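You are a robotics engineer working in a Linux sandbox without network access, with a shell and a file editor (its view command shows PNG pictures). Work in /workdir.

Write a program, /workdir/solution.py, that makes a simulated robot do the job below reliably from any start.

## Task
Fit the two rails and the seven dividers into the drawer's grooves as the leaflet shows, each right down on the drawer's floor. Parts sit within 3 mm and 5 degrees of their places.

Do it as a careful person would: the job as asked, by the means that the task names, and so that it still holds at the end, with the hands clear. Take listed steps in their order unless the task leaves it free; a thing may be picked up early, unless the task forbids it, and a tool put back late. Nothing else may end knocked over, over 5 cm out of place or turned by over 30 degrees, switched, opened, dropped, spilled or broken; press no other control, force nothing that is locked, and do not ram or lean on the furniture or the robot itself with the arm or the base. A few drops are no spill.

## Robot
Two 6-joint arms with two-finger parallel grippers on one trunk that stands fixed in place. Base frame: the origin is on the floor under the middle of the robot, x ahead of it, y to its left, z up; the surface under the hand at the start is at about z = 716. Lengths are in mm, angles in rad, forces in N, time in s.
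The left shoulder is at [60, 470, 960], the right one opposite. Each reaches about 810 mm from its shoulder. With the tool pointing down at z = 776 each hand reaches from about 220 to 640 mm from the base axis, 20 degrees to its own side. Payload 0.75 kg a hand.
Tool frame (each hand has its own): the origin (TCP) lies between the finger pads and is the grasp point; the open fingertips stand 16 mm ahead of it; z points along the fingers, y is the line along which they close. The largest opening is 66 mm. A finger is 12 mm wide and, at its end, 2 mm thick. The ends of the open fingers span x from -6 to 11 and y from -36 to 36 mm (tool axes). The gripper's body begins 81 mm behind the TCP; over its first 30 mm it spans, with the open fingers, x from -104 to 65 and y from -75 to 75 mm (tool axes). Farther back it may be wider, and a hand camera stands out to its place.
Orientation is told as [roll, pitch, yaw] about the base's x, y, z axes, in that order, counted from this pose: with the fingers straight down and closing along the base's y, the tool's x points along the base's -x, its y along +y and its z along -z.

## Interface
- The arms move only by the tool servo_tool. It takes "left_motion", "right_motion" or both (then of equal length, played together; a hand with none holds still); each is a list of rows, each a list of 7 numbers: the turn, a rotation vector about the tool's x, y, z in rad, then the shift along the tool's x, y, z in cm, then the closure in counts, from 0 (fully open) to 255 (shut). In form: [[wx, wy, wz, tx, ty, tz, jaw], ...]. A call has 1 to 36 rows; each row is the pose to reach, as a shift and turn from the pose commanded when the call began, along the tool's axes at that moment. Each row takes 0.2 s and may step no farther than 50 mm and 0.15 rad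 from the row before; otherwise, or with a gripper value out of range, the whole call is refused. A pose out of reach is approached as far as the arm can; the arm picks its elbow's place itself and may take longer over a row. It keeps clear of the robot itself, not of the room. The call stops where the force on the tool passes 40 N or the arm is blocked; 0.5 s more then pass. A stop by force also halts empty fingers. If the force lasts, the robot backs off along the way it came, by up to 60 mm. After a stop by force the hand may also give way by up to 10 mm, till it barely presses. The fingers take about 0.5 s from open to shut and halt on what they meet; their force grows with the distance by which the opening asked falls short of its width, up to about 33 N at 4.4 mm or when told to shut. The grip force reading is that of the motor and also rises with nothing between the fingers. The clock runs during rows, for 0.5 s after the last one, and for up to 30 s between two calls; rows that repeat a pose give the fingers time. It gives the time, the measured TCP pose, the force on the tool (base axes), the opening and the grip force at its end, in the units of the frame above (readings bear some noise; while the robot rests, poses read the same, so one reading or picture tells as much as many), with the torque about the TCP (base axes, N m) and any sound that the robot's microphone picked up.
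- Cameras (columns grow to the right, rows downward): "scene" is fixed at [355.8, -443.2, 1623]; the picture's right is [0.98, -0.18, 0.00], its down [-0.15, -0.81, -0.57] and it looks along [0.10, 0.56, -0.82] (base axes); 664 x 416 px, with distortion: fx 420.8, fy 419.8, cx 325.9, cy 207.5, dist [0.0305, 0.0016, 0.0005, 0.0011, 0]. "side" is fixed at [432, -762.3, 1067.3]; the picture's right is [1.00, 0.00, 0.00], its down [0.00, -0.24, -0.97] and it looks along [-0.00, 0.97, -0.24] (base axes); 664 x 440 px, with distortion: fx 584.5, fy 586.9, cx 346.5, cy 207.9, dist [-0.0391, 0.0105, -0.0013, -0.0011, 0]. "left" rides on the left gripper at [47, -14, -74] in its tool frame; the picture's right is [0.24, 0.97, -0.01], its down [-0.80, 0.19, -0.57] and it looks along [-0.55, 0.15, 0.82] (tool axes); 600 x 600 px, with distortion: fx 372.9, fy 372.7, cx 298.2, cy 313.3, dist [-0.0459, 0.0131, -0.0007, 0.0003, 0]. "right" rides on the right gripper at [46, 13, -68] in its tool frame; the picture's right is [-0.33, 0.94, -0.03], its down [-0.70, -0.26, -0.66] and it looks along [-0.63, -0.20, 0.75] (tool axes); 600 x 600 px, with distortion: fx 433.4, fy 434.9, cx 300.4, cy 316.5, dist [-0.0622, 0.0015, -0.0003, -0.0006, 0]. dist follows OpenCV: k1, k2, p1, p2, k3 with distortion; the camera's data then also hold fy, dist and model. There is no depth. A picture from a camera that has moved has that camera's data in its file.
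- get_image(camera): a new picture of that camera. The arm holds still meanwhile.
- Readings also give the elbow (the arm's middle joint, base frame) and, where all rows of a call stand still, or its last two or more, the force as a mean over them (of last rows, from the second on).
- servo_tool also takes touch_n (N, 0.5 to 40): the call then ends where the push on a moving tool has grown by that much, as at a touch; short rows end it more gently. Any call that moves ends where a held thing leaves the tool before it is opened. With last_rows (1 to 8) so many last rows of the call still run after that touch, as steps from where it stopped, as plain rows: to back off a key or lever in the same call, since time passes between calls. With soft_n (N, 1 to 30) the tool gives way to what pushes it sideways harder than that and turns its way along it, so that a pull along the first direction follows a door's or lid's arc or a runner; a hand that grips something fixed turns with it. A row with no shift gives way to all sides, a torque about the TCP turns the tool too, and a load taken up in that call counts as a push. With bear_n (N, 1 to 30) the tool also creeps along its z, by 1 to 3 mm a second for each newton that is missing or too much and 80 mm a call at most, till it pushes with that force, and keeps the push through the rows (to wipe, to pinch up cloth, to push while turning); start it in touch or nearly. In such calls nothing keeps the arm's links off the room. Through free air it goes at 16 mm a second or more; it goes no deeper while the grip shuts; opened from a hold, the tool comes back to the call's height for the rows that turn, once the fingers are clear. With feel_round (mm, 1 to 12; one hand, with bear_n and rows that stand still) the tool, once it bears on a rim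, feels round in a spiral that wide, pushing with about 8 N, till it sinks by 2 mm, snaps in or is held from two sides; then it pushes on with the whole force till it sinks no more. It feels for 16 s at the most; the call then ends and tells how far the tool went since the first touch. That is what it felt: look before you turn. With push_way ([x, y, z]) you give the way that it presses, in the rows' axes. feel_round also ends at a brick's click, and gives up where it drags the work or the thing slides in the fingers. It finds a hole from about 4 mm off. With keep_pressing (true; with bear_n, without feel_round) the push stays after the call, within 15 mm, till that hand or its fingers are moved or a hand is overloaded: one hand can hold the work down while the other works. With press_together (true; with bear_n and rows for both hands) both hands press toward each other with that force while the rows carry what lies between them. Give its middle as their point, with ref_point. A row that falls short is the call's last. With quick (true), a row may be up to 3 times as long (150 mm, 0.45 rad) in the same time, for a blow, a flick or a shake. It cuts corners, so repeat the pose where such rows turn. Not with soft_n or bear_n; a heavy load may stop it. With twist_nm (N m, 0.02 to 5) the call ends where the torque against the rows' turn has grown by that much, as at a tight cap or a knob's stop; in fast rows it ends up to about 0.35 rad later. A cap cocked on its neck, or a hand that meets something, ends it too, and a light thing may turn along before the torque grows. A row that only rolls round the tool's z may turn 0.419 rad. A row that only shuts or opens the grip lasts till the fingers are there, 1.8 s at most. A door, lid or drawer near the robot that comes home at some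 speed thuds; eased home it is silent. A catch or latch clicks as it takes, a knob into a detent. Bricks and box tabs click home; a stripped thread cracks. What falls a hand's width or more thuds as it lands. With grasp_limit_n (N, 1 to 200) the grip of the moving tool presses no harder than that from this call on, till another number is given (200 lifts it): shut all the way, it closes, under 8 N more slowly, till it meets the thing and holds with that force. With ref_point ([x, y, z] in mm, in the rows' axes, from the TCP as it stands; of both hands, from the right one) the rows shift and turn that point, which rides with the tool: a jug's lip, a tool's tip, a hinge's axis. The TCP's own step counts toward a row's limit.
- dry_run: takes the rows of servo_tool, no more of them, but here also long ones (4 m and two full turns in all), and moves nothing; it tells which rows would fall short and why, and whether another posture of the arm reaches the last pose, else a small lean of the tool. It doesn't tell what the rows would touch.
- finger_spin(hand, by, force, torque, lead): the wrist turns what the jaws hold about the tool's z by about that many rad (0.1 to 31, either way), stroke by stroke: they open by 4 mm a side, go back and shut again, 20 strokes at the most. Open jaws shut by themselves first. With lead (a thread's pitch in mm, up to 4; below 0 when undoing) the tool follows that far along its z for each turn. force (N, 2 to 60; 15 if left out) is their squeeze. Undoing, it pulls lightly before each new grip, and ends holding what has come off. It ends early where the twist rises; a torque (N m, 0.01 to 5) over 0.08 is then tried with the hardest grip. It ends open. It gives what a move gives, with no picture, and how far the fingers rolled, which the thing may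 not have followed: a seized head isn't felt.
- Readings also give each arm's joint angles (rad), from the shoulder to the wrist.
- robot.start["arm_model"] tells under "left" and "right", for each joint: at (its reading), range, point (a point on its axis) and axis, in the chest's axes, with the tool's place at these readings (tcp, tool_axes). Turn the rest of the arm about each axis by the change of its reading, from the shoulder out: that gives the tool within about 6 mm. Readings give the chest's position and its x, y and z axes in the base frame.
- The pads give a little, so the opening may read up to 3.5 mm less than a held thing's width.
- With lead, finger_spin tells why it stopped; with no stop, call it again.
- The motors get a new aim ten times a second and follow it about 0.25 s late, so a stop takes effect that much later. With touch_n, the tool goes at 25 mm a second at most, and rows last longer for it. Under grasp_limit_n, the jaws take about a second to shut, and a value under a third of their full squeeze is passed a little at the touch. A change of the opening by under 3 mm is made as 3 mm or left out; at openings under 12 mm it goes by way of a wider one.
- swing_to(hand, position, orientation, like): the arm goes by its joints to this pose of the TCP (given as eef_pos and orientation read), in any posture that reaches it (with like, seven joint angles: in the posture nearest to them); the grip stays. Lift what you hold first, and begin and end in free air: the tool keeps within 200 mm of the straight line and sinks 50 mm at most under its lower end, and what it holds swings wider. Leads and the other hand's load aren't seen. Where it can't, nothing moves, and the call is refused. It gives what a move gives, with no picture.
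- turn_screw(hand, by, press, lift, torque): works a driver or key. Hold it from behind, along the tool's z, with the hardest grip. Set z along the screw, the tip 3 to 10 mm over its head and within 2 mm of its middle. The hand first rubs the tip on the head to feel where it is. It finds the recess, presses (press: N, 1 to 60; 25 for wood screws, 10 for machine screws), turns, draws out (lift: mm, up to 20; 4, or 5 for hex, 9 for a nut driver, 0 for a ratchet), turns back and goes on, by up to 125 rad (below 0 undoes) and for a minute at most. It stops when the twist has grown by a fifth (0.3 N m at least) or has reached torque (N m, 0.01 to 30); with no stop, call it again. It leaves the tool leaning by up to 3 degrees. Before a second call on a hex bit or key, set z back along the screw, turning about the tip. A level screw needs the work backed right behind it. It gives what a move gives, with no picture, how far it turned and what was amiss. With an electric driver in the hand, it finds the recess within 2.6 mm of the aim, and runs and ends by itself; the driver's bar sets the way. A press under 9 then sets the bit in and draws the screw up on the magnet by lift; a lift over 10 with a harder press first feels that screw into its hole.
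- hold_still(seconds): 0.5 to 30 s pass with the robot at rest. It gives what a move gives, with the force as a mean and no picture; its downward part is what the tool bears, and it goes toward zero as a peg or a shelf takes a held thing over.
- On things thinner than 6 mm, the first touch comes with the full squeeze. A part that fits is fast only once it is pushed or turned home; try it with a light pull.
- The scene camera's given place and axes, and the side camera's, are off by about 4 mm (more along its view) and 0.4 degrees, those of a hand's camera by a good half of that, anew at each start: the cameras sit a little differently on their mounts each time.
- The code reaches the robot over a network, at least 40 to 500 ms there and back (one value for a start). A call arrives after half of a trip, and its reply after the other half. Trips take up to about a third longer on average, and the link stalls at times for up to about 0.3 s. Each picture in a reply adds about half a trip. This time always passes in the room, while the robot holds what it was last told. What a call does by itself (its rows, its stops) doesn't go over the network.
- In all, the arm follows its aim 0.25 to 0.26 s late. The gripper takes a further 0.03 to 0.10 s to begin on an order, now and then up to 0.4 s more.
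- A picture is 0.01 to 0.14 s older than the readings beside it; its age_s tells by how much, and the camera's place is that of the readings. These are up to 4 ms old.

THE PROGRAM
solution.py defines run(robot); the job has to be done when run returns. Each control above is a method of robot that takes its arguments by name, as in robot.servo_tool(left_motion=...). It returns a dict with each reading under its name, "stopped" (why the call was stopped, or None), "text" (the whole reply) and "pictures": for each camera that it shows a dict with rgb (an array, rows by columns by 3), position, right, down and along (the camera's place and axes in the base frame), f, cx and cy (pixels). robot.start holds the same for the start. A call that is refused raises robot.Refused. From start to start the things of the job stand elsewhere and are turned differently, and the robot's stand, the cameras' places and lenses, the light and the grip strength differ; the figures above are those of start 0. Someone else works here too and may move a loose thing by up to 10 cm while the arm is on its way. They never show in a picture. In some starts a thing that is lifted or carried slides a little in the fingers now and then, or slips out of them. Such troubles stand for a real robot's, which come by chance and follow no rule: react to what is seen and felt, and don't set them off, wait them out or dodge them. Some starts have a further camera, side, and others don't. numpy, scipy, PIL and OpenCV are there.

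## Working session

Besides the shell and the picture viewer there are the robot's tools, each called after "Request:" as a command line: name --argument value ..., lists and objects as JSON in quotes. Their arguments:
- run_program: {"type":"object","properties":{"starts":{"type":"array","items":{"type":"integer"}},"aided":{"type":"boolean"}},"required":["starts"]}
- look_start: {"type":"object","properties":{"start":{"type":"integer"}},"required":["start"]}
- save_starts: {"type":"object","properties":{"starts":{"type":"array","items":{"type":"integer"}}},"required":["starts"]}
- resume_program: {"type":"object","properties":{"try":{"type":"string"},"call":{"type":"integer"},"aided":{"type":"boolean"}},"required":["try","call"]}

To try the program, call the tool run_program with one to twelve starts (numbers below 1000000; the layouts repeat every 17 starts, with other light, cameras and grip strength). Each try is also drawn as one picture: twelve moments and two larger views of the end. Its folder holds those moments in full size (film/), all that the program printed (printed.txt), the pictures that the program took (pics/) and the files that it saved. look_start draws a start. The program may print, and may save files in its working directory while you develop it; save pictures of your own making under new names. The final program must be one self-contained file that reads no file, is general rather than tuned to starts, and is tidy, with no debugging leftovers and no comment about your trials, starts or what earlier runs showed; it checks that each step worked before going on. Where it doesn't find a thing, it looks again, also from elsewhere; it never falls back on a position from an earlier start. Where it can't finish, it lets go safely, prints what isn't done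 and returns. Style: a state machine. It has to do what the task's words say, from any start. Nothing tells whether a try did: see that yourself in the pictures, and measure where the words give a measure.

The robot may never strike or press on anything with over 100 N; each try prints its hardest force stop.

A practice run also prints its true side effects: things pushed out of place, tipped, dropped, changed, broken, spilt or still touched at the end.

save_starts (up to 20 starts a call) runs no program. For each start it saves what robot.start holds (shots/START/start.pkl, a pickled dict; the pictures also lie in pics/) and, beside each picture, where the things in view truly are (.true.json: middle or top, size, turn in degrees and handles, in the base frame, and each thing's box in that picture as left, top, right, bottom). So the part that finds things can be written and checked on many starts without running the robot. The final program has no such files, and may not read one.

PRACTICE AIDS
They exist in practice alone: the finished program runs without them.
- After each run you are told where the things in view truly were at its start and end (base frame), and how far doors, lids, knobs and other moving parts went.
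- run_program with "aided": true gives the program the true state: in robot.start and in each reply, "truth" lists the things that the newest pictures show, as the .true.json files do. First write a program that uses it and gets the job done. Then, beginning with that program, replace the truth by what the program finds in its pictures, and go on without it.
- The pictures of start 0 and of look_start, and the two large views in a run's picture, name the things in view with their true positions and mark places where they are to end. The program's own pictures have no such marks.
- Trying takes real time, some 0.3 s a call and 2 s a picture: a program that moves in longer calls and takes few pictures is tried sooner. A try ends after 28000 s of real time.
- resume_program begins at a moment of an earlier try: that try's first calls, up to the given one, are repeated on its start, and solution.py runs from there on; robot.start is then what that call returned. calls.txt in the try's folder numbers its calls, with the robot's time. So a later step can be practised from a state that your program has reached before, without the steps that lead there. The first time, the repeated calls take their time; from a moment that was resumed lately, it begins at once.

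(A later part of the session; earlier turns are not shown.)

```bash
cd /workdir && ls && wc -l src/* && cat build && cat src/1_base*
```

```text
__pycache__
build
dev
lg
mockall
pics
py
runs
shots
solution.py
src
start0
view
  339 src/1_base.py
  263 src/2_vision.py
  306 src/3_arm.py
  268 src/4_world.py
  171 src/5_plan.py
  497 src/6_job.py
 1844 total
#!/bin/bash
cd /workdir
if [ "$1" = final ]; then cat src/[0-9]_*.py | grep -v '#dbg' > solution.py; else cat src/[0-9]_*.py dev/hook.py > solution.py; fi
cat src/[0-9]_*.py dev/hook.py > dev/sol.py; ./py -m py_compile solution.py && wc -l solution.py
"""Fits two grooved rails and seven dividers into the grooves of a drawer.

One Kalman filter holds the places of the drawer and the parts together with the errors of the arms
and cameras; it is fed by matching edge models to the pictures. One arm sets each part in while the
other watches. A part that no single arm can both fetch and fit is stood on the robot's deck and
taken up anew. The job itself is the state machine in class Job.

Lengths are in mm, angles in rad. A pose is a 4 x 4 matrix; a twist is a shift and a rotation vector.
"""
import itertools
from collections import Counter, namedtuple
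from functools import cached_property, lru_cache

import cv2
import numpy as np
from scipy.spatial import cKDTree
from scipy.spatial.transform import Rotation

# The kit at its nominal size; its true scale is measured. The drawer's frame has its origin on the
# board under the drawer's middle, y toward the drawer's front and x across it, away from the robot.
# A part's frame has its origin in the part's middle, x along it and z up.
HALF_WIDTH, HALF_LENGTH = 123.3, 147.95         # to the bottoms of the walls' grooves
WALL, WALL_TOP, FLOOR = 8.3, 67.8, 9.8
BOARD = (163.5, 433.2, 13.5)                    # half width, half length, thickness
PITCH, GROOVE, RAIL_GROOVE = 48.18, 6.62, 12.05
RAIL_X, RAIL_CORE = (-24.07, 41.44), 2.98
RAMP, RAMP_DROP = 2.8, 7.0                      # the lead-in at the top of the end walls
HEIGHT = 48.18
SIZES = {"rail": (295.2, 11.55, HEIGHT), "long": (95.5, 6.05, HEIGHT),
         "short": (58.9, 6.05, HEIGHT), "medium": (78.2, 6.05, HEIGHT)}

# The leaflet's steps: kind of part, lane (from the robot's side) and groove (from the drawer's front).
LEAFLET = (("rail", 1, None), ("rail", 0, None), ("long", 0, 2), ("long", 0, 5), ("short", 1, 1),
           ("short", 1, 3), ("short", 1, 5), ("medium", 2, 2), ("medium", 2, 4))

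TABLE_ABOUT = 716.0
DECK_TOP, DECK_FRONT = 833.0, 175.0             # the robot's own platform between its arms
OPEN = 65.9

RANDOM = np.random.default_rng(0)


class Dropped(Exception):
    """The part has left the fingers."""


class Hindered(Exception):
    """A motion cannot be made."""


# ------------------------------------------------------------------------------------------ poses

def pose(shift=(0, 0, 0), turn=(0, 0, 0)):
    result = np.eye(4)
    result[:3, :3] = cv2.Rodrigues(np.array(turn, float))[0]
    result[:3, 3] = shift
    return result


def pose_from_axes(position, axes):
    left, _, right = np.linalg.svd(np.transpose(axes))
    result = pose(position)
    result[:3, :3] = left @ right
    return result


def inverse(place):
    result = np.eye(4)
    result[:3, :3] = place[:3, :3].T
    result[:3, 3] = -place[:3, 3] @ place[:3, :3]
    return result


def apply(place, points):
    return np.asarray(points) @ place[:3, :3].T + place[:3, 3]


def raised(place, height):
    return pose((0, 0, height)) @ place


def twist(place):
    return np.r_[place[:3, 3], Rotation.from_matrix(place[:3, :3]).as_rotvec()]


def twisted(place, by):
    return place @ pose(by[:3], by[3:])


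def adjoint(place):
    result = np.zeros((6, 6))
    result[:3, :3] = result[3:, 3:] = place[:3, :3]
    result[:3, 3:] = np.cross(place[:3, 3], place[:3, :3].T).T
    return result


def unit(vectors):
    return vectors / (np.linalg.norm(vectors, axis=-1, keepdims=True) + 1e-12)


HALF_TURNS = (pose(), pose(turn=(0, 0, np.pi)))


# ----------------------------------------------------------------------------------------- shapes

def corners(low, high):
    return np.array(list(itertools.product(*zip(low, high))), float)


def lattice(block, spacing):
    """Points all over the surface of a block that is given by its eight corners."""
    block = block.reshape(2, 2, 2, 3)
    shares = []
    for axis in range(3):
        length = np.linalg.norm(np.diff(block, axis=axis), axis=-1).max()
        share = np.linspace(0, 1, int(np.ceil(length / spacing)) + 1)
        shares.append(np.c_[1 - share, share])
    points = np.einsum("ai,bj,ck,ijkx->abcx", *shares, block)
    outside = np.ones(points.shape[:3], bool)
    outside[1:-1, 1:-1, 1:-1] = False
    return points[outside]


def first_hits(eye, points, boxes):
    """For each point, at what multiple of the way from the eye a box is met; all in the boxes' frame."""
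    rays = (points - eye).astype(np.float32)
    rays[np.abs(rays) < 1e-6] = 1e-6
    low, high = (boxes[:, 0] + 0.03 - eye).astype(np.float32), (boxes[:, 1] - 0.03 - eye).astype(np.float32)
    enter, leave = np.float32(0), np.float32(np.inf)
    for axis in range(3):
        a, b = low[:, axis] / rays[:, axis, None], high[:, axis] / rays[:, axis, None]
        enter, leave = np.maximum(enter, np.minimum(a, b)), np.minimum(leave, np.maximum(a, b))
    return np.where(enter < leave, enter, np.inf).min(1, initial=np.inf)


def unscreened(points, screens):
    """Which points show from the origin; screens are pairs of a pose and boxes in its frame."""
    shown = np.ones(len(points), bool)
    for place, boxes in screens:
        back = inverse(place)
        shown[shown] = first_hits(back[:3, 3], apply(back, points[shown]), boxes) >= 1
    return shown


class Shape:
    """Edges to match, solids that hide edges, and the coarser boxes that an arm must keep off.

    A plain shape is all of one colour: its creases show poorly, and no other edges show on its faces.
    """

    def __init__(self, plain=False):
        self.plain = plain
        self.edges, self.solids, self.bulk = np.empty((0, 2, 3)), np.empty((0, 2, 3)), np.empty((0, 2, 3))

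    def add_line(self, *points):
        self.edges = np.r_[self.edges, list(zip(points, points[1:]))]

    def add_solid(self, a, b):
        self.solids = np.r_[self.solids, [np.sort([a, b], axis=0)]]

    def add_bulk(self, a, b):
        self.bulk = np.r_[self.bulk, [np.sort([a, b], axis=0)]]

    def add_frame(self, low, high):
        for a, b in itertools.combinations(np.unique(corners(low, high), axis=0), 2):
            if np.count_nonzero(a - b) == 1:
                self.add_line(a, b)

    def add_block(self, low, high):
        self.add_frame(low, high)
        self.add_solid(low, high)
        self.add_bulk(low, high)

    def add_grooved_face(self, axis, root, face, half, grooves, width, foot, top, chamfer):
        """The chamfered lands between upright grooves, standing out from root to face along an axis."""
        def point(depth, along, z):
            return (along, depth, z) if axis else (depth, along, z)

        crest, shoulder = face + np.sign(root - face) * chamfer, top - chamfer
        ends = [-half] + [groove + side * width / 2 for groove in grooves for side in (-1, 1)] + [half]
        for a, b in zip(ends[::2], ends[1::2]):
            self.add_frame(point(face, a, foot), point(face, b, shoulder))
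            self.add_line(point(crest, a + chamfer, top), point(crest, b - chamfer, top))
            for end, inset in ((a, a + chamfer), (b, b - chamfer)):
                if abs(end) < half:
                    self.add_line(point(root, end, foot), point(root, end, shoulder), point(face, end, shoulder),
                                  point(crest, inset, top), point(root, inset, top))
            self.add_solid(point(root, a, foot), point(face, b, shoulder))
            self.add_solid(point(root, a + chamfer, shoulder - 1), point(crest, b - chamfer, top))


def drawer_shape():
    shape = Shape()
    width, length = HALF_WIDTH + WALL, HALF_LENGTH + WALL
    side_face, end_face = HALF_WIDTH - 2.82, HALF_LENGTH - 3.56
    shape.add_frame((-width, -length, 0), (width, length, WALL_TOP))
    mouth = np.array([HALF_WIDTH + 0.7, HALF_LENGTH + RAMP, WALL_TOP])
    shape.add_frame(mouth * (-1, -1, 1), mouth)
    shape.add_bulk((-width, -length, 0), (width, length, FLOOR))
    shape.add_block((-143.9, length, 0), (143.9, length + 18, 96.3))
    shape.add_bulk((-16, length, 32), (16, length + 46, 64))
    shape.add_block(np.negative(BOARD), (*BOARD[:2], 0))
    for side in (-1, 1):
        shape.add_solid((side * HALF_WIDTH, -length, 0), (side * width, length, WALL_TOP))
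        shape.add_solid((-width, side * HALF_LENGTH, 0), (width, side * length, WALL_TOP - RAMP_DROP))
        shape.add_solid((-width, side * (HALF_LENGTH + RAMP), 0), (width, side * length, WALL_TOP))
        shape.add_bulk((side * side_face, -length, 0), (side * width, length, WALL_TOP))
        shape.add_bulk((-width, side * end_face, 0), (width, side * length, WALL_TOP))
        shape.add_grooved_face(0, side * HALF_WIDTH, side * side_face, HALF_LENGTH,
                               PITCH * np.arange(-2, 3), GROOVE, FLOOR, WALL_TOP, 1.8)
        shape.add_grooved_face(1, side * HALF_LENGTH, side * end_face, HALF_WIDTH,
                               RAIL_X, RAIL_GROOVE, FLOOR, WALL_TOP, 1.8)
    return shape


def part_shape(kind):
    shape = Shape(plain=True)
    half = np.array(SIZES[kind]) / 2
    if kind != "rail":
        shoulder, crest = half - (0, 0, 1.2), half - (1.2, 1.2, 0)
        shape.add_frame(-half, shoulder)
        shape.add_frame(crest * (-1, -1, 1), crest)
        shape.add_solid(-half, shoulder)
        shape.add_solid(crest * (-1, -1, 0), crest)
        shape.add_bulk(-half, half)
        return shape
    length, face, top = half
    grooves = PITCH * np.arange(-2, 3)
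    shape.add_solid((1.5 - length, -RAIL_CORE, -top), (length - 1.5, RAIL_CORE, top))
    shape.add_bulk(-half, half)
    for side in (-1, 1):
        shape.add_grooved_face(1, side * RAIL_CORE, side * face, length, grooves, GROOVE, -top, top, 1.5)
        for inset, z in ((0, -top), (0, top - 1.5), (1.5, top)):
            shape.add_line((side * (length - inset), inset - face, z), (side * (length - inset), face - inset, z))
        for groove in grooves:
            shape.add_line((groove - GROOVE / 2, side * RAIL_CORE, top), (groove + GROOVE / 2, side * RAIL_CORE, top))
    return shape


def fingers_shape(opening):
    """The outline of the open fingers as a hand's camera sees it, in the tool's frame."""
    shape = Shape()
    for side in (-1, 1):
        points = (np.array([(-21.5, 5.17, -40), (-1.35, -0.42, 16.1), (8.35, -0.42, 16.1), (8.35, 1.78, 16.1),
                            (14.46, 14.7, -14)]) + (0, opening / 2, 0)) * (1, side, 1)
        shape.add_line(*points[:3])
        shape.add_line(*points[3:])
    return shape


SHAPES = {kind: part_shape(kind) for kind in SIZES}


# --------------------------------------------------------------------------------------- estimate

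class Belief:
    """An extended Kalman filter. Its members keep their own means and own a span of the state each."""

    SIZE = 128

    def __init__(self):
        self.covariance = np.zeros((self.SIZE, self.SIZE))
        self.members = []

    def enrol(self, member, spread):
        first = self.members[-1].span.stop if self.members else 0
        member.span = slice(first, first + len(spread))
        self.members.append(member)
        self.loosen(member, spread)

    def loosen(self, member, spread, keep=1.0):
        """Scales the member's errors by keep and adds new ones to them."""
        keep = np.broadcast_to(keep, len(spread))
        self.covariance[member.span] *= keep[:, None]
        self.covariance[:, member.span] *= keep
        self.covariance[member.span, member.span] += np.diag(np.square(spread))

    def fuse(self, predict, fit):
        """Takes in a fitted pose; predict gives the expected pose and its derivative by the state."""
        done = np.zeros(self.SIZE)
        for _ in range(3):
            expected, slope = predict()
            cross = self.covariance @ slope.T
            gain = cross @ np.linalg.inv(np.eye(6) + fit.information @ slope @ cross)
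            step = gain @ (fit.information @ (twist(inverse(expected) @ fit.view) + slope @ done) + fit.pull)
            for member in self.members:
                member.correct((step - done)[member.span])
            done = step
        self.covariance -= gain @ fit.information @ cross.T
        self.covariance = (self.covariance + self.covariance.T) / 2


class Scale:
    """The kit's true size over its nominal one."""

    def __init__(self, belief):
        self.value = 1.0
        belief.enrol(self, [0.03])

    def correct(self, step):
        self.value *= np.exp(step[0])


class Frame:
    """An uncertain pose on a parent: another frame, an arm's tool, or None for the robot's base."""

    def __init__(self, belief):
        self.belief, self.parent, self.local = belief, None, pose()
        belief.enrol(self, np.zeros(6))

    def put(self, parent, local, spread):
        self.parent, self.local = parent, local
        self.belief.loosen(self, spread, keep=0.0)

    def loosen(self, spread):
        self.belief.loosen(self, spread)

    def correct(self, step):
        self.local = twisted(self.local, step)

    @property
    def place(self):
        return self.parent.place @ self.local if self.parent else self.local

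    def slope(self):
        """The derivative of the frame's twist in the base frame by the state."""
        result = self.parent.slope() if self.parent else np.zeros((6, Belief.SIZE))
        result[:, self.span] = adjoint(self.place)
        return result


class Body(Frame):
    """The drawer or a part; misses counts the latest pictures that should have shown it and did not."""

    def __init__(self, belief, kind, shape):
        super().__init__(belief)
        self.kind, self.shape, self.known, self.misses = kind, shape, False, 0
```

```bash
cd /workdir && cat src/6_job*
```

```text
# -------------------------------------------------------------------------------------------- job

GROOVE_MIDDLE = 0.8             # how far along its slot a part is shifted to have its corner amid the groove
GROOVE_BRINK = 1.6              # the same for the corner to be barely inside it
GROOVE_BOTTOM = -0.4            # the same for the corner to touch the groove's bottom
PRESS = 5.0                     # how far the arm is strained to press a part down
DOWN_WITHIN = 2.2               # how far above the floor a part may be measured and count as down
NUDGE = np.array([3, 3, 1, 0.01, 0.005, 0.04])      # how far a standing part may be from where it was seen
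GRIPPED = (1, 0.25, 1.5, 0.005, 0.012, 0.005)       # how far a part may be from its supposed place in the fingers
SLIDE = np.array([4, 0.2, 6, 0.005, 0.06, 0.015])   # how far a part may slide in the fingers
PROUD = np.array([0.3, 0.3, 5, 0.01, 0.02, 0])      # how far a part may stand out of its grooves


class Job:
    """The state machine. Each state is a method that does one step, checks it and returns the next."""

    PATIENCE = 15               # how often a state may be entered for one slot

    def __init__(self, robot):
        self.world = World(robot)
        self.planner = Planner(self.world)
        self.slot = self.leg = self.source = self.hold = None
        self.visits = Counter()

    def run(self):
        state = self.find_drawer
        while state:
            log('STATE', state.__name__, self.slot)  #dbg
            self.visits[state, self.slot] += 1
            if self.tries(state) > self.PATIENCE:
                state = self.give_up
            try:
                state = state()
            except (Dropped, Hindered) as trouble:
                print(trouble)
                log('TROUBLE', trouble)  #dbg
                remedy = self.note_drop if isinstance(trouble, Dropped) else self.back_off
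                state = {self.give_up: self.finish, self.finish: self.report}.get(state, remedy)

    # helpers

    def tries(self, state):
        return self.visits[state, self.slot]

    def travel(self, arm, joints):
        if joints is None:
            raise Hindered(f"the {arm.side} arm does not reach")
        route = self.planner.route(arm, joints)
        if route is None:
            self.park(self.world.other(arm))
            route = self.planner.route(arm, joints)
        if route is None:
            raise Hindered(f"the {arm.side} arm has no clear route")
        if np.abs(joints - arm.joints).max() > 0.003:
            arm.drive(route, 30 if arm.held else 40)

    def park(self, arm, spot=(290, 340, 1000)):
        """Draws the arm back to a spot on its own side, if it has a route there."""
        route = self.planner.route(arm, arm.solve(pose(np.multiply(spot, (1, np.sign(arm.shoulder[1]), 1))) @ DOWN))
        if route:
            arm.drive(route, 40)

    def regard(self, part, arms, jolt):
        """Measures the drawer, the fitted rails and the part with these arms' cameras; whether each showed it."""
        world, sightings, confirmed = self.world, [], False
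        marks = [slot.part for slot in world.slots if slot.kind == "rail" and slot.part not in (None, part)]
        for arm in arms:
            picture = world.look(arm.camera)
            confirmed = world.locate(picture, world.drawer, confirmed=confirmed) or confirmed
            for mark in marks:
                world.locate(picture, mark)
            sightings.append(world.locate(picture, part, jolt))
        return sightings

    def glance(self, jolt):
        """Measures the part in work with the working hand's camera; whether it showed."""
        return self.world.locate(self.world.look(self.leg.arm.camera), self.leg.part, jolt)

    def unstrained(self, local):
        """A part's pose in the hand once the pads have drawn it into their plane; within that it stays as it is."""
        return twisted(self.hold, twist(inverse(self.hold) @ local) * (1, 0, 1, 0, 1, 0))

    def holding(self, place):
        """The tool's pose that has the held part at this place."""
        return place @ inverse(self.unstrained(self.leg.part.local))

    def bearing(self, place, along=0.0, down=0.0, spot=0):
        """The same for a part that presses toward its leading end, and down at a spot from -1 (that end) to 1."""
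        arm = self.leg.arm
        lead, foot = apply(place, self.world.size(self.slot.kind) / 2 * [(-1, 0, -1), (spot, 0, -1)])
        return arm.pressing(arm.pressing(self.holding(place), lead, -place[:3, 0], along), foot, -place[:3, 2], down)

    def has_slid(self):
        """Whether the part has moved so far in the fingers that it should be grasped anew."""
        planned, actual = self.leg.target_turn @ self.leg.grasp, inverse(self.leg.part.local)
        tip = apply(actual, Arm.FINGERTIP)
        along, _, up = tip - apply(planned, Arm.FINGERTIP)
        turn = np.linalg.norm(twist(inverse(planned) @ actual)[3:])
        return abs(along) > 8 or up < -8 or tip[2] > self.world.scale.value * HEIGHT / 2 - 6 or turn > 0.17

    def watch_held(self):
        """Measures the held part with both hands' cameras; whether the watching one showed it."""
        arm, part = self.leg.arm, self.leg.part
        part.loosen((0.4, 0.05, 0.4, 0.002, 0.008, 0.25 / SIZES[part.kind][0]))
        self.world.drawer.loosen((0.1, 0.1, 0, 0, 0, 0.0003))
        seen, _ = self.regard(part, (self.world.other(arm), arm), SLIDE)
        log(' feet', self.slot.feet(part.place).ravel(), 'over rims', self.slot.feet(part.place)[:, 2] - self.slot.rims, 'in hand', twist(self.leg.target_turn @ self.leg.grasp @ part.local) * (1, 1, 1, 1e3, 1e3, 1e3), seen)  #dbg
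        return seen

    def let_go(self):
        """Takes the strain off the arm, so that it does not spring aside, then opens and lifts the hand."""
        arm, part = self.leg.arm, self.leg.part
        arm.held = None
        arm.glide(arm.place, free=False)
        arm.grip(self.world.size(part.kind)[1] + JAW_ROOM)
        self.withdraw(arm, 65)

    def withdraw(self, arm, height):
        arm.glide(raised(arm.place, height))
        arm.grip(OPEN)

    def stand_at(self, target):
        """Stands the held part on a level surface."""
        arm, part = self.leg.arm, self.leg.part
        self.travel(arm, arm.reach(self.holding(raised(target, 60))))
        part.loosen((0.5, 0, 0.5, 0, 0.01, 0))
        if not self.glance(SLIDE):
            self.bring_to_watch(self.world.other(arm), part.place, arm.boxes(arm.joints)[1:])
            self.regard(part, (self.world.other(arm), arm), 2 * SLIDE)
        log(' in hand', twist(self.leg.target_turn @ self.leg.grasp @ part.local) * (1, 1, 1, 1e3, 1e3, 1e3))  #dbg
        arm.settle(self.holding(raised(target, 6)), 1.0)
        arm.glide(self.holding(raised(target, -3)), pace=3, free=False)
        log(' set down', twist(inverse(target) @ part.place) * (1, 1, 1, 1e3, 1e3, 1e3))  #dbg
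        part.put(None, twisted(target, twist(inverse(target) @ part.place) * (1, 1, 0, 0, 0, 1)),
                 (1.5, 1.5, 0.7, 0.003, 0.001, 0.02))
        self.let_go()

    def bring_to_watch(self, watcher, place, hindrances=(), staying=0.0):
        """Points a hand's camera at the face of a part of the present kind at this place."""
        def liking(joints, eye):
            offset = apply(inverse(place), eye[:3, 3])
            _, facing, steep = np.abs(unit(offset))
            near = np.abs(joints - watcher.joints).max() < (0.003 if staying > 0 else 0.5)
            return 0.6 * min(facing, 0.75) + min(steep, 0.55) - np.linalg.norm(offset) / 700 + staying * near

        half = self.world.size(self.slot.kind) / 2 * (1, 0, 1)
        face = apply(place, lattice(corners((0, 0, 4) - half, half), 25))
        self.travel(watcher, self.planner.viewpoint(watcher, face, (170, 400), liking, hindrances)[0])

    def work_in(self, end, stroke):
        """Lowers that end of the part, and stirs it toward its groove if it catches; whether it got under the rim.

        stroke gives the tool's poses that take the end so much deeper and toward the lead, and to these sides in turn.
        """
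        slot, arm, part = self.slot, self.leg.arm, self.leg.part
        along = across = 0.0
        for sway, sides in ((0, (0, 0)), (1.5, (0, 1, -1, 0)), (2.5, (1, 0.5, -1, -0.5, 0.5, 0))):
            arm.glide(*stroke(1.3 * sway, along, sway * np.array(sides) - across), pace=3, free=False)
            if not self.watch_held() or self.has_slid():
                break
            x, y, z = slot.feet(part.place)[end]
            if z < slot.throats[end] and (end or x < GROOVE_BRINK + 0.5):
                log('IN', slot.kind, end, sway)  #dbg
                return True
            if max(abs(x), abs(y)) > 4:
                break
            along, across = np.clip(2 * x, 0, 3) if end else (x - GROOVE_MIDDLE) / 2, across + 0.7 * y
        log('MISSED', slot.kind, end)  #dbg
        return False

    # states

    def find_drawer(self):
        """Looks for the drawer: first as the arms stand, then with each hand in turn high over the table."""
        world, tries = self.world, self.tries(self.find_drawer)
        if tries > 1 or self.slot:
            self.park(world.arms[tries % 2])
            self.park(world.arms[1 - tries % 2], RANDOM.uniform((260, 70, 1040), (330, 170, 1070)))
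        return self.calibrate if world.find_drawer() else self.find_drawer

    def calibrate(self):
        """Each hand looks at the drawer from many sides, which tells the errors of its arm and camera."""
        world = self.world
        for arm in world.arms:
            self.park(world.other(arm))
            visited, sightings = [arm.joints], 0

            def novelty(joints, _):
                unlike = np.minimum(np.abs(visited - joints) * (2, 1.5, 1, 1, 1, 0.6), 0.8)
                return np.linalg.norm(unlike, axis=1).min() - 0.25 * np.abs(joints - visited[-1]).max() ** 2

            while sightings < 7 and len(visited) < sightings + 6:
                top = np.array([HALF_WIDTH, HALF_LENGTH, WALL_TOP + 3])
                rim = apply(world.drawer.place, lattice(corners(top * (-1, -1, 1), top), 60))
                self.travel(arm, self.planner.viewpoint(arm, rim, (200, 380), novelty)[0])
                visited.append(arm.joints)
                sightings += bool(world.locate(world.look(arm.camera), world.drawer))
            log('CAL', arm.side, arm.errors[:2].ravel() * 1e3, twist(inverse(arm.camera.mount) @ arm.camera.local) * (1, 1, 1, 1e3, 1e3, 1e3), 'drawer', twist(world.drawer.place), 'scale', world.scale.value * 100)  #dbg
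            if sightings < 5:
                return self.find_drawer
        return self.plan

    def plan(self):
        """Takes the leaflet's next step and chooses part, arm and grasp for it."""
        world = self.world
        if world.drawer_lost:
            return self.find_drawer
        self.slot = slot = next((slot for slot in world.slots if not slot.checked), None)
        if not slot:
            return self.inspect
        if slot.part:
            return self.check
        parts = [part for part in world.loose_parts() if part.kind == slot.kind and part.known]
        if not parts:
            return self.survey
        self.planner.whim = 0.15 * max(self.tries(self.approach) - 1, 0)
        self.leg = self.planner.next_leg(slot, [part for part in parts if part.place[2, 3] > DECK_TOP] or parts)
        if self.leg: log('LEG', self.slot, self.leg.arm.side, self.leg.cost, 'grasp', twist(self.leg.grasp @ pose(Arm.FINGERTIP) @ DOWN), 'from', self.leg.part.place[:3, 3], 'to', 'slot' if self.leg.target is None else self.leg.target[:3, 3], 'gap', self.leg.gap)  #dbg
        return self.approach if self.leg else self.survey

    def survey(self):
        """Looks over the end of the board where parts of the wanted kind stand, or the deck if one was left there."""
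        world, rails = self.world, self.slot.kind == "rail"
        parts = [part for part in world.loose_parts() if (part.kind == "rail") == rails]
        ground = world.drawer.place @ pose((0, 300 if rails else -300, 0))
        staged = [part for part in parts if part.place[2, 3] > DECK_TOP]
        if staged and (staged[0].known or self.tries(self.survey) % 2 == 0):
            parts, ground = staged, pose((DECK_FRONT - BOARD[0], staged[0].place[1, 3], DECK_TOP))
        arm = min(world.arms, key=lambda arm: np.linalg.norm(arm.shoulder - ground[:3, 3]))
        for part in parts:
            part.known = False
        half = np.array([150, 120, 0]) * min(1 + 0.2 * (self.tries(self.survey) - 1), 1.6)
        zone = apply(raised(ground, HEIGHT), lattice(corners(-half, half), 30))
        crowd = [(ground, np.array([[(-200, -180, 0), (200, 180, HEIGHT - 1)]]))]
        pictures, wanted = [], np.ones(len(zone))

        def liking(_, eye):
            apart = min((np.linalg.norm(eye[:3, 3] - picture.place[:3, 3]) for picture in pictures), default=0)
            return 0.6 * unit(eye[:3, 3] - ground[:3, 3])[2] + min(apart, 100) / 300

        for _ in range(4 if rails else 5):
            joints, shown = self.planner.viewpoint(arm, zone, (200, 310), liking, crowd, wanted)
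            self.travel(arm, joints)
            pictures.append(world.look(arm.camera))
            world.locate(pictures[-1], world.drawer)
            wanted[shown] *= 0.4
        world.find_standing(pictures, parts, ground, (BOARD[0], 150))
        if self.tries(self.survey) > 2 and parts is not staged:
            world.find_standing(pictures, parts, raised(ground, -BOARD[2]), (270, 240))
        return self.plan

    def approach(self):
        """Brings the open hand over the part and finds it there anew."""
        arm, part, leg = self.leg.arm, self.leg.part, self.leg
        self.travel(arm, arm.reach(raised(part.place @ leg.source_turn @ leg.grasp, lift_for(part.kind))))
        part.loosen((1.5, 1.5, 0.5, 0, 0, 2 / SIZES[part.kind][0]))
        if not self.glance(NUDGE):
            log('UNSEEN at approach')  #dbg
            return self.survey
        return self.pick

    def pick(self):
        """Takes hold of the part and lifts it."""
        def grasp(height=0):
            return raised(part.place @ leg.source_turn @ leg.grasp, height)

        arm, part, leg = self.leg.arm, self.leg.part, self.leg
        thickness = self.world.size(part.kind)[1]
        arm.grip(thickness + JAW_ROOM)
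        arm.settle(grasp(36), 2.0)
        part.loosen((0.5, 0.5, 0.5, 0.003, 0.003, 0.003))
        if self.glance(NUDGE) is False:
            log('UNSEEN before pick')  #dbg
            self.withdraw(arm, 40)
            return self.survey
        arm.glide(grasp(28), grasp(), pace=8)
        log(' grasp miss', twist(inverse(grasp()) @ arm.place) * (1, 1, 1, 1e3, 1e3, 1e3))  #dbg
        arm.grip(0)
        log(' width', arm.opening)  #dbg
        if not thickness - 4 < arm.opening < thickness + 2:
            log('EMPTY')  #dbg
            self.let_go()
            return self.survey
        # The jaws centre the part between them and leave it as it stood within their plane.
        shift = twist(leg.grasp @ inverse(arm.place) @ part.place @ leg.source_turn) * (1, 0, 1, 0, 1, 0)
        self.source = part.place @ leg.source_turn @ leg.target_turn
        part.put(arm, twisted(inverse(leg.grasp), shift) @ leg.target_turn, GRIPPED)
        arm.held, self.hold = part, part.local
        arm.glide(raised(arm.place, lift_for(part.kind)))
        return self.carry if leg.target is None else self.set_down

    def set_down(self):
        """Stands the part down for another grasp."""
        planned = self.leg.target is not None and not self.has_slid() and self.tries(self.back_off) < 2
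        self.stand_at(self.leg.target if planned else self.planner.resting_place(self.leg.arm, self.source))
        self.glance(NUDGE)
        return self.plan

    def carry(self):
        """Takes the part over its slot and brings the other hand's camera to watch."""
        slot, arm, part = self.slot, self.leg.arm, self.leg.part
        above = arm.reach(self.holding(raised(slot.place, lift_for(part.kind))))
        if above is None or self.has_slid() or self.world.drawer_lost or self.tries(self.carry) % 5 == 0:
            log('REGRASP', self.has_slid(), above is None)  #dbg
            return self.set_down
        self.travel(arm, above)
        entry = slot.stance(slot.rims)
        sweep = [item for place in (entry, raised(slot.place, self.leg.gap), part.place)
                 for item in arm.boxes(arm.solve(self.holding(place)))[1:]]
        self.bring_to_watch(self.world.other(arm), entry, sweep, 0.12 if self.tries(self.carry) == 1 else -0.3)
        if not self.watch_held():
            part.loosen(SLIDE / 2)
            return self.carry
        self.hold = part.local
        return self.carry if self.has_slid() or self.world.drawer.misses else self.align

    def align(self):
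        """Brings the part's leading corner just over the middle of its groove."""
        slot, arm, part = self.slot, self.leg.arm, self.leg.part
        stances = [slot.stance(slot.entry_heights[0] + height, GROOVE_MIDDLE) for height in (9, 3, 2, 1.5, 1, 0.5)]
        arm.glide(*map(self.holding, stances[:2]))
        self.watch_held()
        self.hold = part.local
        for stance in stances[2:]:
            log(' miss', slot.feet(part.place)[0] - slot.feet(stance)[0])  #dbg
            if np.abs(slot.feet(part.place) - slot.feet(stance))[0, :2].max() < 0.7:
                break
            arm.glide(self.holding(stance))
        return self.enter_lead

    def enter_lead(self):
        """Sets the leading end into its groove."""
        def stroke(deeper, along, sides):
            return [self.holding(slot.stance(slot.entry_heights[1] - deeper, GROOVE_MIDDLE + shift - along, (y, y)))
                    for shift, y in zip(itertools.cycle((0.3, -0.6)), sides)]

        slot = self.slot
        return self.enter_tail if self.work_in(0, stroke) else self.lift_out

    def enter_tail(self):
        """Slides the leading end to its groove's bottom, which lines up the other end, and sets that in."""
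        def stroke(deeper, along, sides):
            beats = [(1.6, 0, sides[0]), *zip(itertools.cycle((1.6, 0)), itertools.repeat(PRESS + deeper), sides)]
            return [self.bearing(slot.stance(slot.entry_heights[2], GROOVE_BOTTOM, (0, y)), push + along, down, 1)
                    for push, down, y in beats]

        slot, arm, part = self.slot, self.leg.arm, self.leg.part
        for sides in ((0,), (1.5, -1.5, 0), (-2, 2, 0)):
            stances = [slot.stance(slot.entry_heights[1], GROOVE_BOTTOM, (y, y)) for y in sides]
            arm.glide(*(self.bearing(stance, 1.4) for stance in stances), pace=3, free=False)
            log(' slid', slot.feet(part.place).ravel())  #dbg
            x, y, z = slot.feet(part.place)[0]
            if abs(y) > 3.5 or z > slot.rims[0] - 1.5:
                log('LEADOUT', slot.kind)  #dbg
                break
            if x >= GROOVE_BRINK: log('BLOCKED', slot.kind)  #dbg
            if x < GROOVE_BRINK and self.work_in(1, stroke):
                return self.lower
            if self.has_slid():
                break
        return self.lift_out

    def lift_out(self):
        """Draws a part that does not go in clear of the grooves again."""
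        arm, part = self.leg.arm, self.leg.part
        height = lift_for(part.kind) - self.slot.feet(part.place)[:, 2].min()
        arm.glide(*(self.bearing(raised(part.place, up), down=-PRESS) for up in (0, height)), pace=5, free=False)
        self.world.drawer.loosen((1.5, 1.5, 0, 0, 0, 0.004))
        part.put(arm, self.unstrained(part.local), GRIPPED)
        return self.carry

    def lower(self):
        """Slides the part down its grooves, a short way at first, and rocks it if it sticks."""
        slot, arm, part, gap = self.slot, self.leg.arm, self.leg.part, self.leg.gap
        stalls, height = 0, slot.height(part)
        while not slot.holds(part) or height > gap + 4 + 7 * stalls:
            if stalls > 3 or slot.stray(part) > 4 or self.has_slid():
                log('STUCK', height, slot.stray(part))  #dbg
                return self.lift_out
            stride = 12 + 3 * stalls if stalls or height > slot.throats[1] - 7 else 1.5 * HEIGHT
            level = raised(slot.place, max(height - stride, (gap or -3) - 2 * stalls) + PRESS / 2)
            slants = (0.025, -0.025, 0.02, -0.02, 0) if stalls else (0,)
            if stalls: log('ROCK', slot.kind, stalls)  #dbg
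            places = [raised(slot.place, height - 2)] + [level @ pose(turn=(0, slant, 0)) for slant in slants]
            arm.glide(*(self.bearing(place, down=PRESS + 2 * stalls) for place in places), pace=4, free=False)
            self.watch_held()
            stalls, height = stalls + (slot.height(part) > height - 5), slot.height(part)
        return self.release

    def release(self):
        """Leaves the part to its grooves."""
        self.world.seat(self.leg.part, self.slot)
        self.let_go()
        return self.check

    def check(self):
        """Looks whether the part stands in its slot, right down on the floor."""
        world, slot = self.world, self.slot
        arms = sorted(world.arms, key=lambda arm: -np.linalg.norm(arm.place[:3, 3] - slot.place[:3, 3]))
        if self.tries(self.check) > 1:
            arms.sort(key=lambda arm: -np.linalg.norm(arm.shoulder - slot.place[:3, 3]))
            self.park(arms[0])
            self.bring_to_watch(arms[1], raised(slot.place, HEIGHT), staying=-0.3)
        world.seat(slot.part, slot)
        seen = any(self.regard(slot.part, arms, PROUD * min(self.tries(self.check), 3)))
        log('SEATED', self.slot, self.slot.feet(slot.part.place).ravel(), seen)  #dbg
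        slot.checked = seen and slot.height(slot.part) < DOWN_WITHIN
        if slot.checked:
            world.seat(slot.part, slot)
        elif not seen and self.tries(self.check) % 4 == 0:
            log('LOST')  #dbg
            slot.part.known, slot.part = False, None
        else:
            return self.check if self.tries(self.check) % 2 else self.press
        return self.plan

    def press(self):
        """Pushes a part that stands proud down with the shut fingertips."""
        touch = self.planner.touch(self.slot)
        log('PRESS', touch is not None)  #dbg
        if touch:
            arm, tool = touch
            self.travel(arm, arm.reach(raised(tool, 60)))
            self.world.locate(self.world.look(arm.camera), self.world.drawer)
            arm.grip(1)
            arm.settle(raised(tool, 50), 1.0)
            arm.glide(raised(tool, -12), pace=5, free=False)
            log(' pressed', twist(inverse(tool) @ arm.place)[:3])  #dbg
            self.withdraw(arm, 60)
        return self.check

    def inspect(self):
        """Looks over the finished drawer with both hands, in case a later step has lifted a part."""
        world = self.world
        tops = np.array([raised(slot.place, HEIGHT)[:3, 3] for slot in world.slots])
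        for slot in world.slots:
            world.seat(slot.part, slot)
        for arm in world.arms:
            self.park(world.other(arm))
            self.travel(arm, self.planner.viewpoint(arm, tops, (240, 340), lambda _, eye: eye[2, 2] / 2)[0])
            picture = world.look(arm.camera)
            world.locate(picture, world.drawer)
            for slot in world.slots:
                world.locate(picture, slot.part, PROUD)
        for slot in world.slots:
            slot.checked = slot.height(slot.part) < DOWN_WITHIN
        log('inspected', np.array([slot.feet(slot.part.place)[:, 2].max() for slot in world.slots]))  #dbg
        return self.finish if all(slot.checked for slot in world.slots) else self.plan

    def back_off(self):
        """Lifts the hands clear after a motion that failed, without tugging at a part that is in its grooves."""
        world, held = self.world, self.leg and self.leg.arm.held
        if held and self.slot.holds(held):
            return self.release
        for arm in world.arms:
            if arm.closure == 255 and not arm.held:
                arm.grip(arm.opening + JAW_ROOM)
            if arm.clearance(arm.joints, arm.opening, world.obstacles(arm.held)) < (40 if arm.held else 10):
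                arm.glide(raised(arm.place, 70), free=False)
            if not arm.held:
                arm.grip(OPEN)
        if held:
            return self.carry if self.leg.target is None else self.set_down
        if self.slot and self.tries(self.back_off) > 1 and not world.drawer_lost:
            return self.survey
        return self.plan if self.tries(self.plan) or self.slot else self.find_drawer

    def note_drop(self):
        """Clears the empty hand, and looks for the part in its grooves or where it was taken from."""
        world, slot, arm, part = self.world, self.slot, self.leg.arm, self.leg.part
        if slot.stray(part) < 6:
            world.seat(part, slot)
        else:
            world.rest(part, self.source, NUDGE / 2)
        arm.held = None
        self.withdraw(arm, 30)
        return self.plan

    def give_up(self):
        """Stands a part that is still in hand down."""
        if self.leg and self.leg.arm.held:
            self.leg.arm.glide(raised(self.leg.arm.place, 60), pace=5, free=False)
            self.stand_at(self.planner.resting_place(self.leg.arm, self.source))
        return self.finish

    def finish(self):
        for arm in self.world.arms:
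            self.park(arm)
        return self.report

    def report(self):
        missing = [str(slot) for slot in self.world.slots if not slot.checked]
        print("Not done: " + ", ".join(missing) if missing else "All parts are fitted.")


def run(robot):
    Job(robot).run()
```

```bash
cd /workdir && cat src/4_world.py
```

```text
# ------------------------------------------------------------------------------------------ world

class Slot:
    """A place that the leaflet gives to a part."""

    def __init__(self, world, kind, lane, groove):
        self.world, self.kind, self.lane, self.groove = world, kind, lane, groove
        self.part, self.checked = None, False

    def __str__(self):
        return f"rail {self.lane + 1}" if self.kind == "rail" else f"{self.kind} divider in groove {self.groove}"

    @property
    def mouths(self):
        """Where its two grooves end at the top, in the drawer's frame; the one to enter first leads."""
        scale = self.world.scale.value
        if self.kind == "rail":
            return scale * np.array([(RAIL_X[self.lane], side * HALF_LENGTH, WALL_TOP) for side in (-1, 1)])
        y = PITCH * (3 - self.groove)
        ends = [(RAIL_X[rail] - side * RAIL_CORE, y, FLOOR + HEIGHT) if rail in (0, 1)
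                else (side * HALF_WIDTH, y, WALL_TOP) for side, rail in ((-1, self.lane - 1), (1, self.lane))]
        return scale * np.array(sorted(ends, key=lambda end: -end[2]))

    @property
    def rims(self):
        """The heights of the mouths above the drawer's floor."""
        return self.mouths[:, 2] - FLOOR * self.world.scale.value

    @property
    def throats(self):
        """The heights under which a part's corners have passed the lead-ins of the grooves."""
        return self.rims - (RAMP_DROP + 1 if self.kind == "rail" else (3.6, 2.6))

    @property
    def entry_heights(self):
        """Heights of a part's lower corners: over the slot, with the leading one in, and with both in."""
        rims = self.rims
        stagger = 15 if self.kind == "rail" else max(rims[0] - rims[1], 8)
        over = rims + (3, 3 + stagger)
        return over, over - stagger, self.throats[1] - np.array([min(over[1] - over[0], 3.5), 0])

    @property
    def place(self):
        a, b = self.mouths
        middle = (*(a + b)[:2] / 2, (FLOOR + HEIGHT / 2) * self.world.scale.value)
        return self.world.drawer.place @ pose(middle, (0, 0, np.arctan2(b[1] - a[1], b[0] - a[0])))

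    def feet(self, place):
        """How far the two lower corners of a part at this place are from where they belong."""
        length, _, height = self.world.size(self.kind)
        ends = np.array([(-length, 0, -height), (length, 0, -height)]) / 2
        return apply(inverse(self.place) @ place, ends) - ends

    def height(self, part):
        return self.feet(part.place)[:, 2].max()

    def stray(self, part):
        return np.abs(self.feet(part.place)[:, :2]).max()

    def holds(self, part):
        """Whether both of the part's ends are well inside the grooves."""
        return self.stray(part) < 5 and self.height(part) < self.throats[1] - 1.5

    def stance(self, heights, shift=0.0, sideways=(0, 0)):
        """The pose of a part that has its lower corners so high, and so far along and beside the slot."""
        length, _, height = self.world.size(self.kind)
        turn = np.array([0, heights[0] - heights[1], sideways[1] - sideways[0]]) / length
        sole = pose((shift, np.mean(sideways), np.mean(heights) - height / 2), turn)
        return self.place @ sole @ pose((0, 0, height / 2))


class World:
    """What is known of the robot and the things, and how pictures add to it."""

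    DRAWER_SEEN, PART_SEEN, PART_FOUND = 0.41, 0.24, 0.36       # least merits of a fit

    def __init__(self, robot):
        self.robot, self.belief = robot, Belief()
        self.scale = Scale(self.belief)
        self.arms = [Arm(robot, side, self.belief) for side in ("left", "right")]
        self.scene_camera = Camera(self.belief, "scene", robot.start["pictures"]["scene"])
        self.drawer = Body(self.belief, "drawer", drawer_shape())
        self.parts = [Body(self.belief, kind, SHAPES[kind]) for kind, _, _ in LEAFLET]
        self.slots = [Slot(self, *step) for step in LEAFLET]
        for arm in self.arms:
            self.sight_fingers(arm)

    def other(self, arm):
        return self.arms[arm is self.arms[0]]

    def size(self, kind):
        return self.scale.value * np.array(SIZES[kind])

    def bodies(self, but=None):
        return [body for body in (self.drawer, *self.parts) if body.known and body is not but]

    def loose_parts(self):
        return [part for part in self.parts if all(slot.part is not part for slot in self.slots)]

    def obstacles(self, but=None, more=()):
        """The things, the room and the robot's fixed parts; more are further poses with boxes."""
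        items = [(body.place, body.shape.bulk * self.scale.value, 0) for body in self.bodies(but)]
        items += [(place, boxes, 10) for place, boxes in more]
        deck, mast = [(-240, -610, 700), (DECK_FRONT, 610, DECK_TOP)], [(-250, -50, 800), (-150, 50, 1800)]
        bases = [(arm.shoulder - (100, 100, 130), arm.shoulder + (100, 100, -75)) for arm in self.arms]
        items.append((pose(), [deck, mast, *bases], 1))
        if self.drawer.known:
            table, riser = [(-900, -1200, -300), (900, 1200, -BOARD[2])], [(172, -245, -15), (380, 245, 60)]
            leaflet = self.drawer.place @ pose((176, 0, 57), (0, -0.94, 0))
            ys = apply(self.drawer.place, corners(np.negative(BOARD), BOARD))[:, 1]
            right, left = min(ys.min() - 70, -480), max(ys.max() + 70, 480)
            room = [[(260, -900, 0), (900, right, 1300)], [(260, left, 0), (900, 900, 1300)]]
            items += [(self.drawer.place, [table, riser], 0), (leaflet, [[(0, -240, -80), (335, 240, 0)]], 12),
                      (pose(), room, 0)]
        else:
            items.append((pose(), [[(DECK_FRONT, -900, 0), (1200, 900, 880)], [(500, -900, 0), (1200, 900, 1100)]], 0))
        return obstacles_from(items)

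    def view(self, eye, place):
        result = inverse(eye) @ place
        result[:3, 3] /= self.scale.value
        return result

    def screens(self, eye, but=None):
        return [(self.view(eye, body.place), body.shape.solids) for body in self.bodies(but)]

    def look(self, camera):
        data = self.robot.get_image(camera=camera.name)["pictures"][camera.name]
        if camera.parent:
            camera.parent.note_place(stated_place(data) @ inverse(camera.mount))
        clouds = []
        for arm in self.arms:
            fingers, links = arm.clouds(arm.joints, arm.opening)
            clouds += fingers if arm is camera.parent else fingers + links
        return Picture(camera, data["rgb"], camera.covered_by(clouds))

    def sight_fingers(self, arm):
        """Measures how a hand's camera sits by the open fingers in its first picture."""
        def predict():
            slope = np.zeros((6, Belief.SIZE))
            slope[:, arm.camera.span] = -adjoint(arm.camera.local)
            return inverse(arm.camera.local), slope

        rgb = self.robot.start["pictures"][arm.side]["rgb"]
        view, slope = predict()
        fit = Picture(arm.camera, rgb, np.zeros(rgb.shape[:2], bool)).match(
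            fingers_shape(arm.opening), view, slope @ self.belief.covariance @ slope.T)
        if fit and fit.merit > 0.6:
            self.belief.fuse(predict, fit)
            arm.camera.loosen((0.4, 0.4, 0.6, 0.002, 0.002, 0.001))
        log('FINGERS', fit.merit, twist(inverse(arm.camera.mount) @ arm.camera.local) * (1, 1, 1, 1e3, 1e3, 1e3))  #dbg

    def predict(self, camera, body):
        """The body's expected view, and the derivative of its twist by the state."""
        view = self.view(camera.place, body.place)
        slope = adjoint(inverse(body.place)) @ (body.slope() - camera.slope())
        slope[:3] /= self.scale.value
        slope[:3, self.scale.span.start] = inverse(view)[:3, 3]
        return view, slope

    def match(self, picture, body, spread=np.zeros(6)):
        view, slope = self.predict(picture.camera, body)
        prior = slope @ self.belief.covariance @ slope.T + np.diag(np.square(spread))
        return picture.match(body.shape, view, prior, self.screens(picture.camera.place, body))

    def sinks(self, eye, part, view):
        """Whether a part in this view would have sunk into the drawer's floor or into what it stood on."""
        half, back = np.array(SIZES[part.kind]) / 2, inverse(self.view(eye, self.drawer.place))
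        before, after = (apply(back @ seen, corners(-half, half))[:, 2].min()
                         for seen in (self.view(eye, part.place), view))
        return after < min(before, FLOOR) - 2.5

    def locate(self, picture, body, jolt=None, confirmed=False):
        """Measures a body in the newest picture: True if it is there, False if not, None if out of sight.

        jolt is the spread of a sudden shift that a part may or may not have made. confirmed tells that
        another camera has just shown the body, so that a weak fit comes from this picture's poor contrast.
        """
        least = self.DRAWER_SEEN if body is self.drawer and not confirmed else self.PART_SEEN
        fit = self.match(picture, body)
        jolted = None if jolt is None else self.match(picture, body, jolt)
        if jolted and jolted.merit > max(least, fit.merit if fit else 0) + 0.1:
            if not self.sinks(picture.camera.place, body, jolted.view):
                log('jolt', body.kind, fit and fit.merit, jolted.merit, twist(inverse(self.predict(picture.camera, body)[0]) @ jolted.view) * (1, 1, 1, 1e3, 1e3, 1e3))  #dbg
                body.loosen(jolt)
                fit = jolted
        if fit is None or (fit.count < 150 and body is self.drawer) or (confirmed and fit.merit < least):
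            return None
        view, slope = self.predict(picture.camera, body); d = twist(inverse(view) @ fit.view)  #dbg
        log('  see', picture.camera.name, body.kind, 'n', fit.count, 'sup', fit.support, 'merit', fit.merit, d * (1, 1, 1, 1e3, 1e3, 1e3))  #dbg
        spy(self, picture, body, fit)  #dbg
        body.misses = body.misses + 1 if fit.merit < least else 0
        if body.misses:
            return False
        self.belief.fuse(lambda: self.predict(picture.camera, body), fit)
        picture.place = picture.camera.place
        rec('see', cam=picture.camera.name, kind=body.kind, view=self.view(picture.place, body.place), place=body.place, eye=picture.place, scale=self.scale.value, parent=type(body.parent).__name__, others=[(b.kind, self.view(picture.place, b.place)) for b in self.bodies(body)], arms=[(a.joints, a.opening, a.camera.local) for a in self.arms], sup=fit.support, n=fit.count)  #dbg
        return True

    @property
    def drawer_lost(self):
        return not self.drawer.known or self.drawer.misses > 1

    def find_drawer(self):
        """Searches every camera's picture for the drawer's rim, and takes the place where most of it fits."""
        def evidence(find):
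            self.drawer.put(None, raised(find[1], -WALL_TOP), (25, 25, 9, 3e-4, 3e-4, 0.06))
            fit = self.match(find[0], self.drawer)
            return fit.count * (fit.merit - self.DRAWER_SEEN) if fit else -np.inf

        for part in self.loose_parts():
            part.known &= part.parent is not self.drawer
        plane, rim = pose((460, 0, TABLE_ABOUT + BOARD[2] + WALL_TOP)), (2 * HALF_WIDTH + WALL, 2 * HALF_LENGTH + WALL)
        pictures = [self.look(camera) for camera in (self.scene_camera, *(arm.camera for arm in self.arms))]
        yaws = np.arange(-0.7, 0.7, 0.03)
        finds = [(picture, place) for picture in pictures
                 for place in itertools.islice(rectangles([picture], plane, (240, 330), rim, 5, yaws), 4)]
        best = max(finds, key=evidence, default=None)
        self.drawer.known = bool(best and evidence(best) > 60 and self.locate(best[0], self.drawer))
        for picture in pictures:
            if self.drawer.known and picture is not best[0]:
                self.locate(picture, self.drawer)
        return self.drawer.known

    def weigh(self, pictures, kind, place):
        """Shifts a supposed part on its support till it fits the pictures best: evidence, support and pose."""
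        sights = []
        for picture in pictures:
            view = self.view(picture.place, place)
            outline = picture.outline(SHAPES[kind], view, self.screens(picture.place), 4.0)
            if len(outline.points) > 5:
                sights.append((picture, outline, view))
        if len(sights) < 2:
            return 0, 0, place
        best, lengths = np.zeros(6), np.array([outline.step @ outline.weight for _, outline, _ in sights])
        for blur in (3.0, 2.0, 1.4):
            trials = best + RANDOM.normal(size=(150, 6)) * (4, 1.5, 0, 0, 0, 3 / SIZES[kind][0]) * blur ** 2 / 9
            shown = lengths @ [picture.support(outline, view, trials, blur) for picture, outline, view in sights]
            best = trials[shown.argmax()]
        return shown.max() - 0.25 * lengths.sum(), shown.max() / lengths.sum(), twisted(place, best)

    def find_standing(self, pictures, parts, ground, extent):
        """Searches the pictures for these parts, standing on the plane ground within that extent of its origin."""
        finds = []
        for kind in sorted({part.kind for part in parts if not part.known}):
            length, thickness, height = self.size(kind)
            cell, step = (2.5, 0.015) if kind == "rail" else (1.5, 0.04)
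            yaws = np.arange(0, np.pi, step)
            tops = rectangles(pictures, raised(ground, height), extent, (length, thickness), cell, yaws)
            for top in itertools.islice(tops, 18):
                finds.append((*self.weigh(pictures, kind, raised(top, -height / 2)), kind))
        for evidence, support, place, kind in sorted(finds, key=lambda find: -find[0]):
            part = next((part for part in parts if part.kind == kind and not part.known), None)
            half = self.size(kind) / 2 * (0.9, 0.9, 0.5)
            free = gaps_to(self.obstacles(), apply(place, lattice(corners(-half, half), 4))).min() > 0
            if support > .33 and (free or part): log('  cand', kind, evidence, support, place[:3, 3], twist(place)[5], 'free' if free else '', 'TAKEN' if part and free and support > self.PART_FOUND else '')  #dbg
            if part and free and support > self.PART_FOUND:
                self.rest(part, place, (1.5, 1, 0.2, 0.003, 0.001, 2 / SIZES[kind][0]))

    def seat(self, part, slot):
        slot.part, length = part, SIZES[part.kind][0]
        self.rest(part, slot.place, (0.3, 0.25, 0.4, 0.006, 0.4 / length, 0.4 / length))

    def rest(self, part, place, spread):
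        part.put(self.drawer, inverse(self.drawer.place) @ place, spread)
        part.known = True
```

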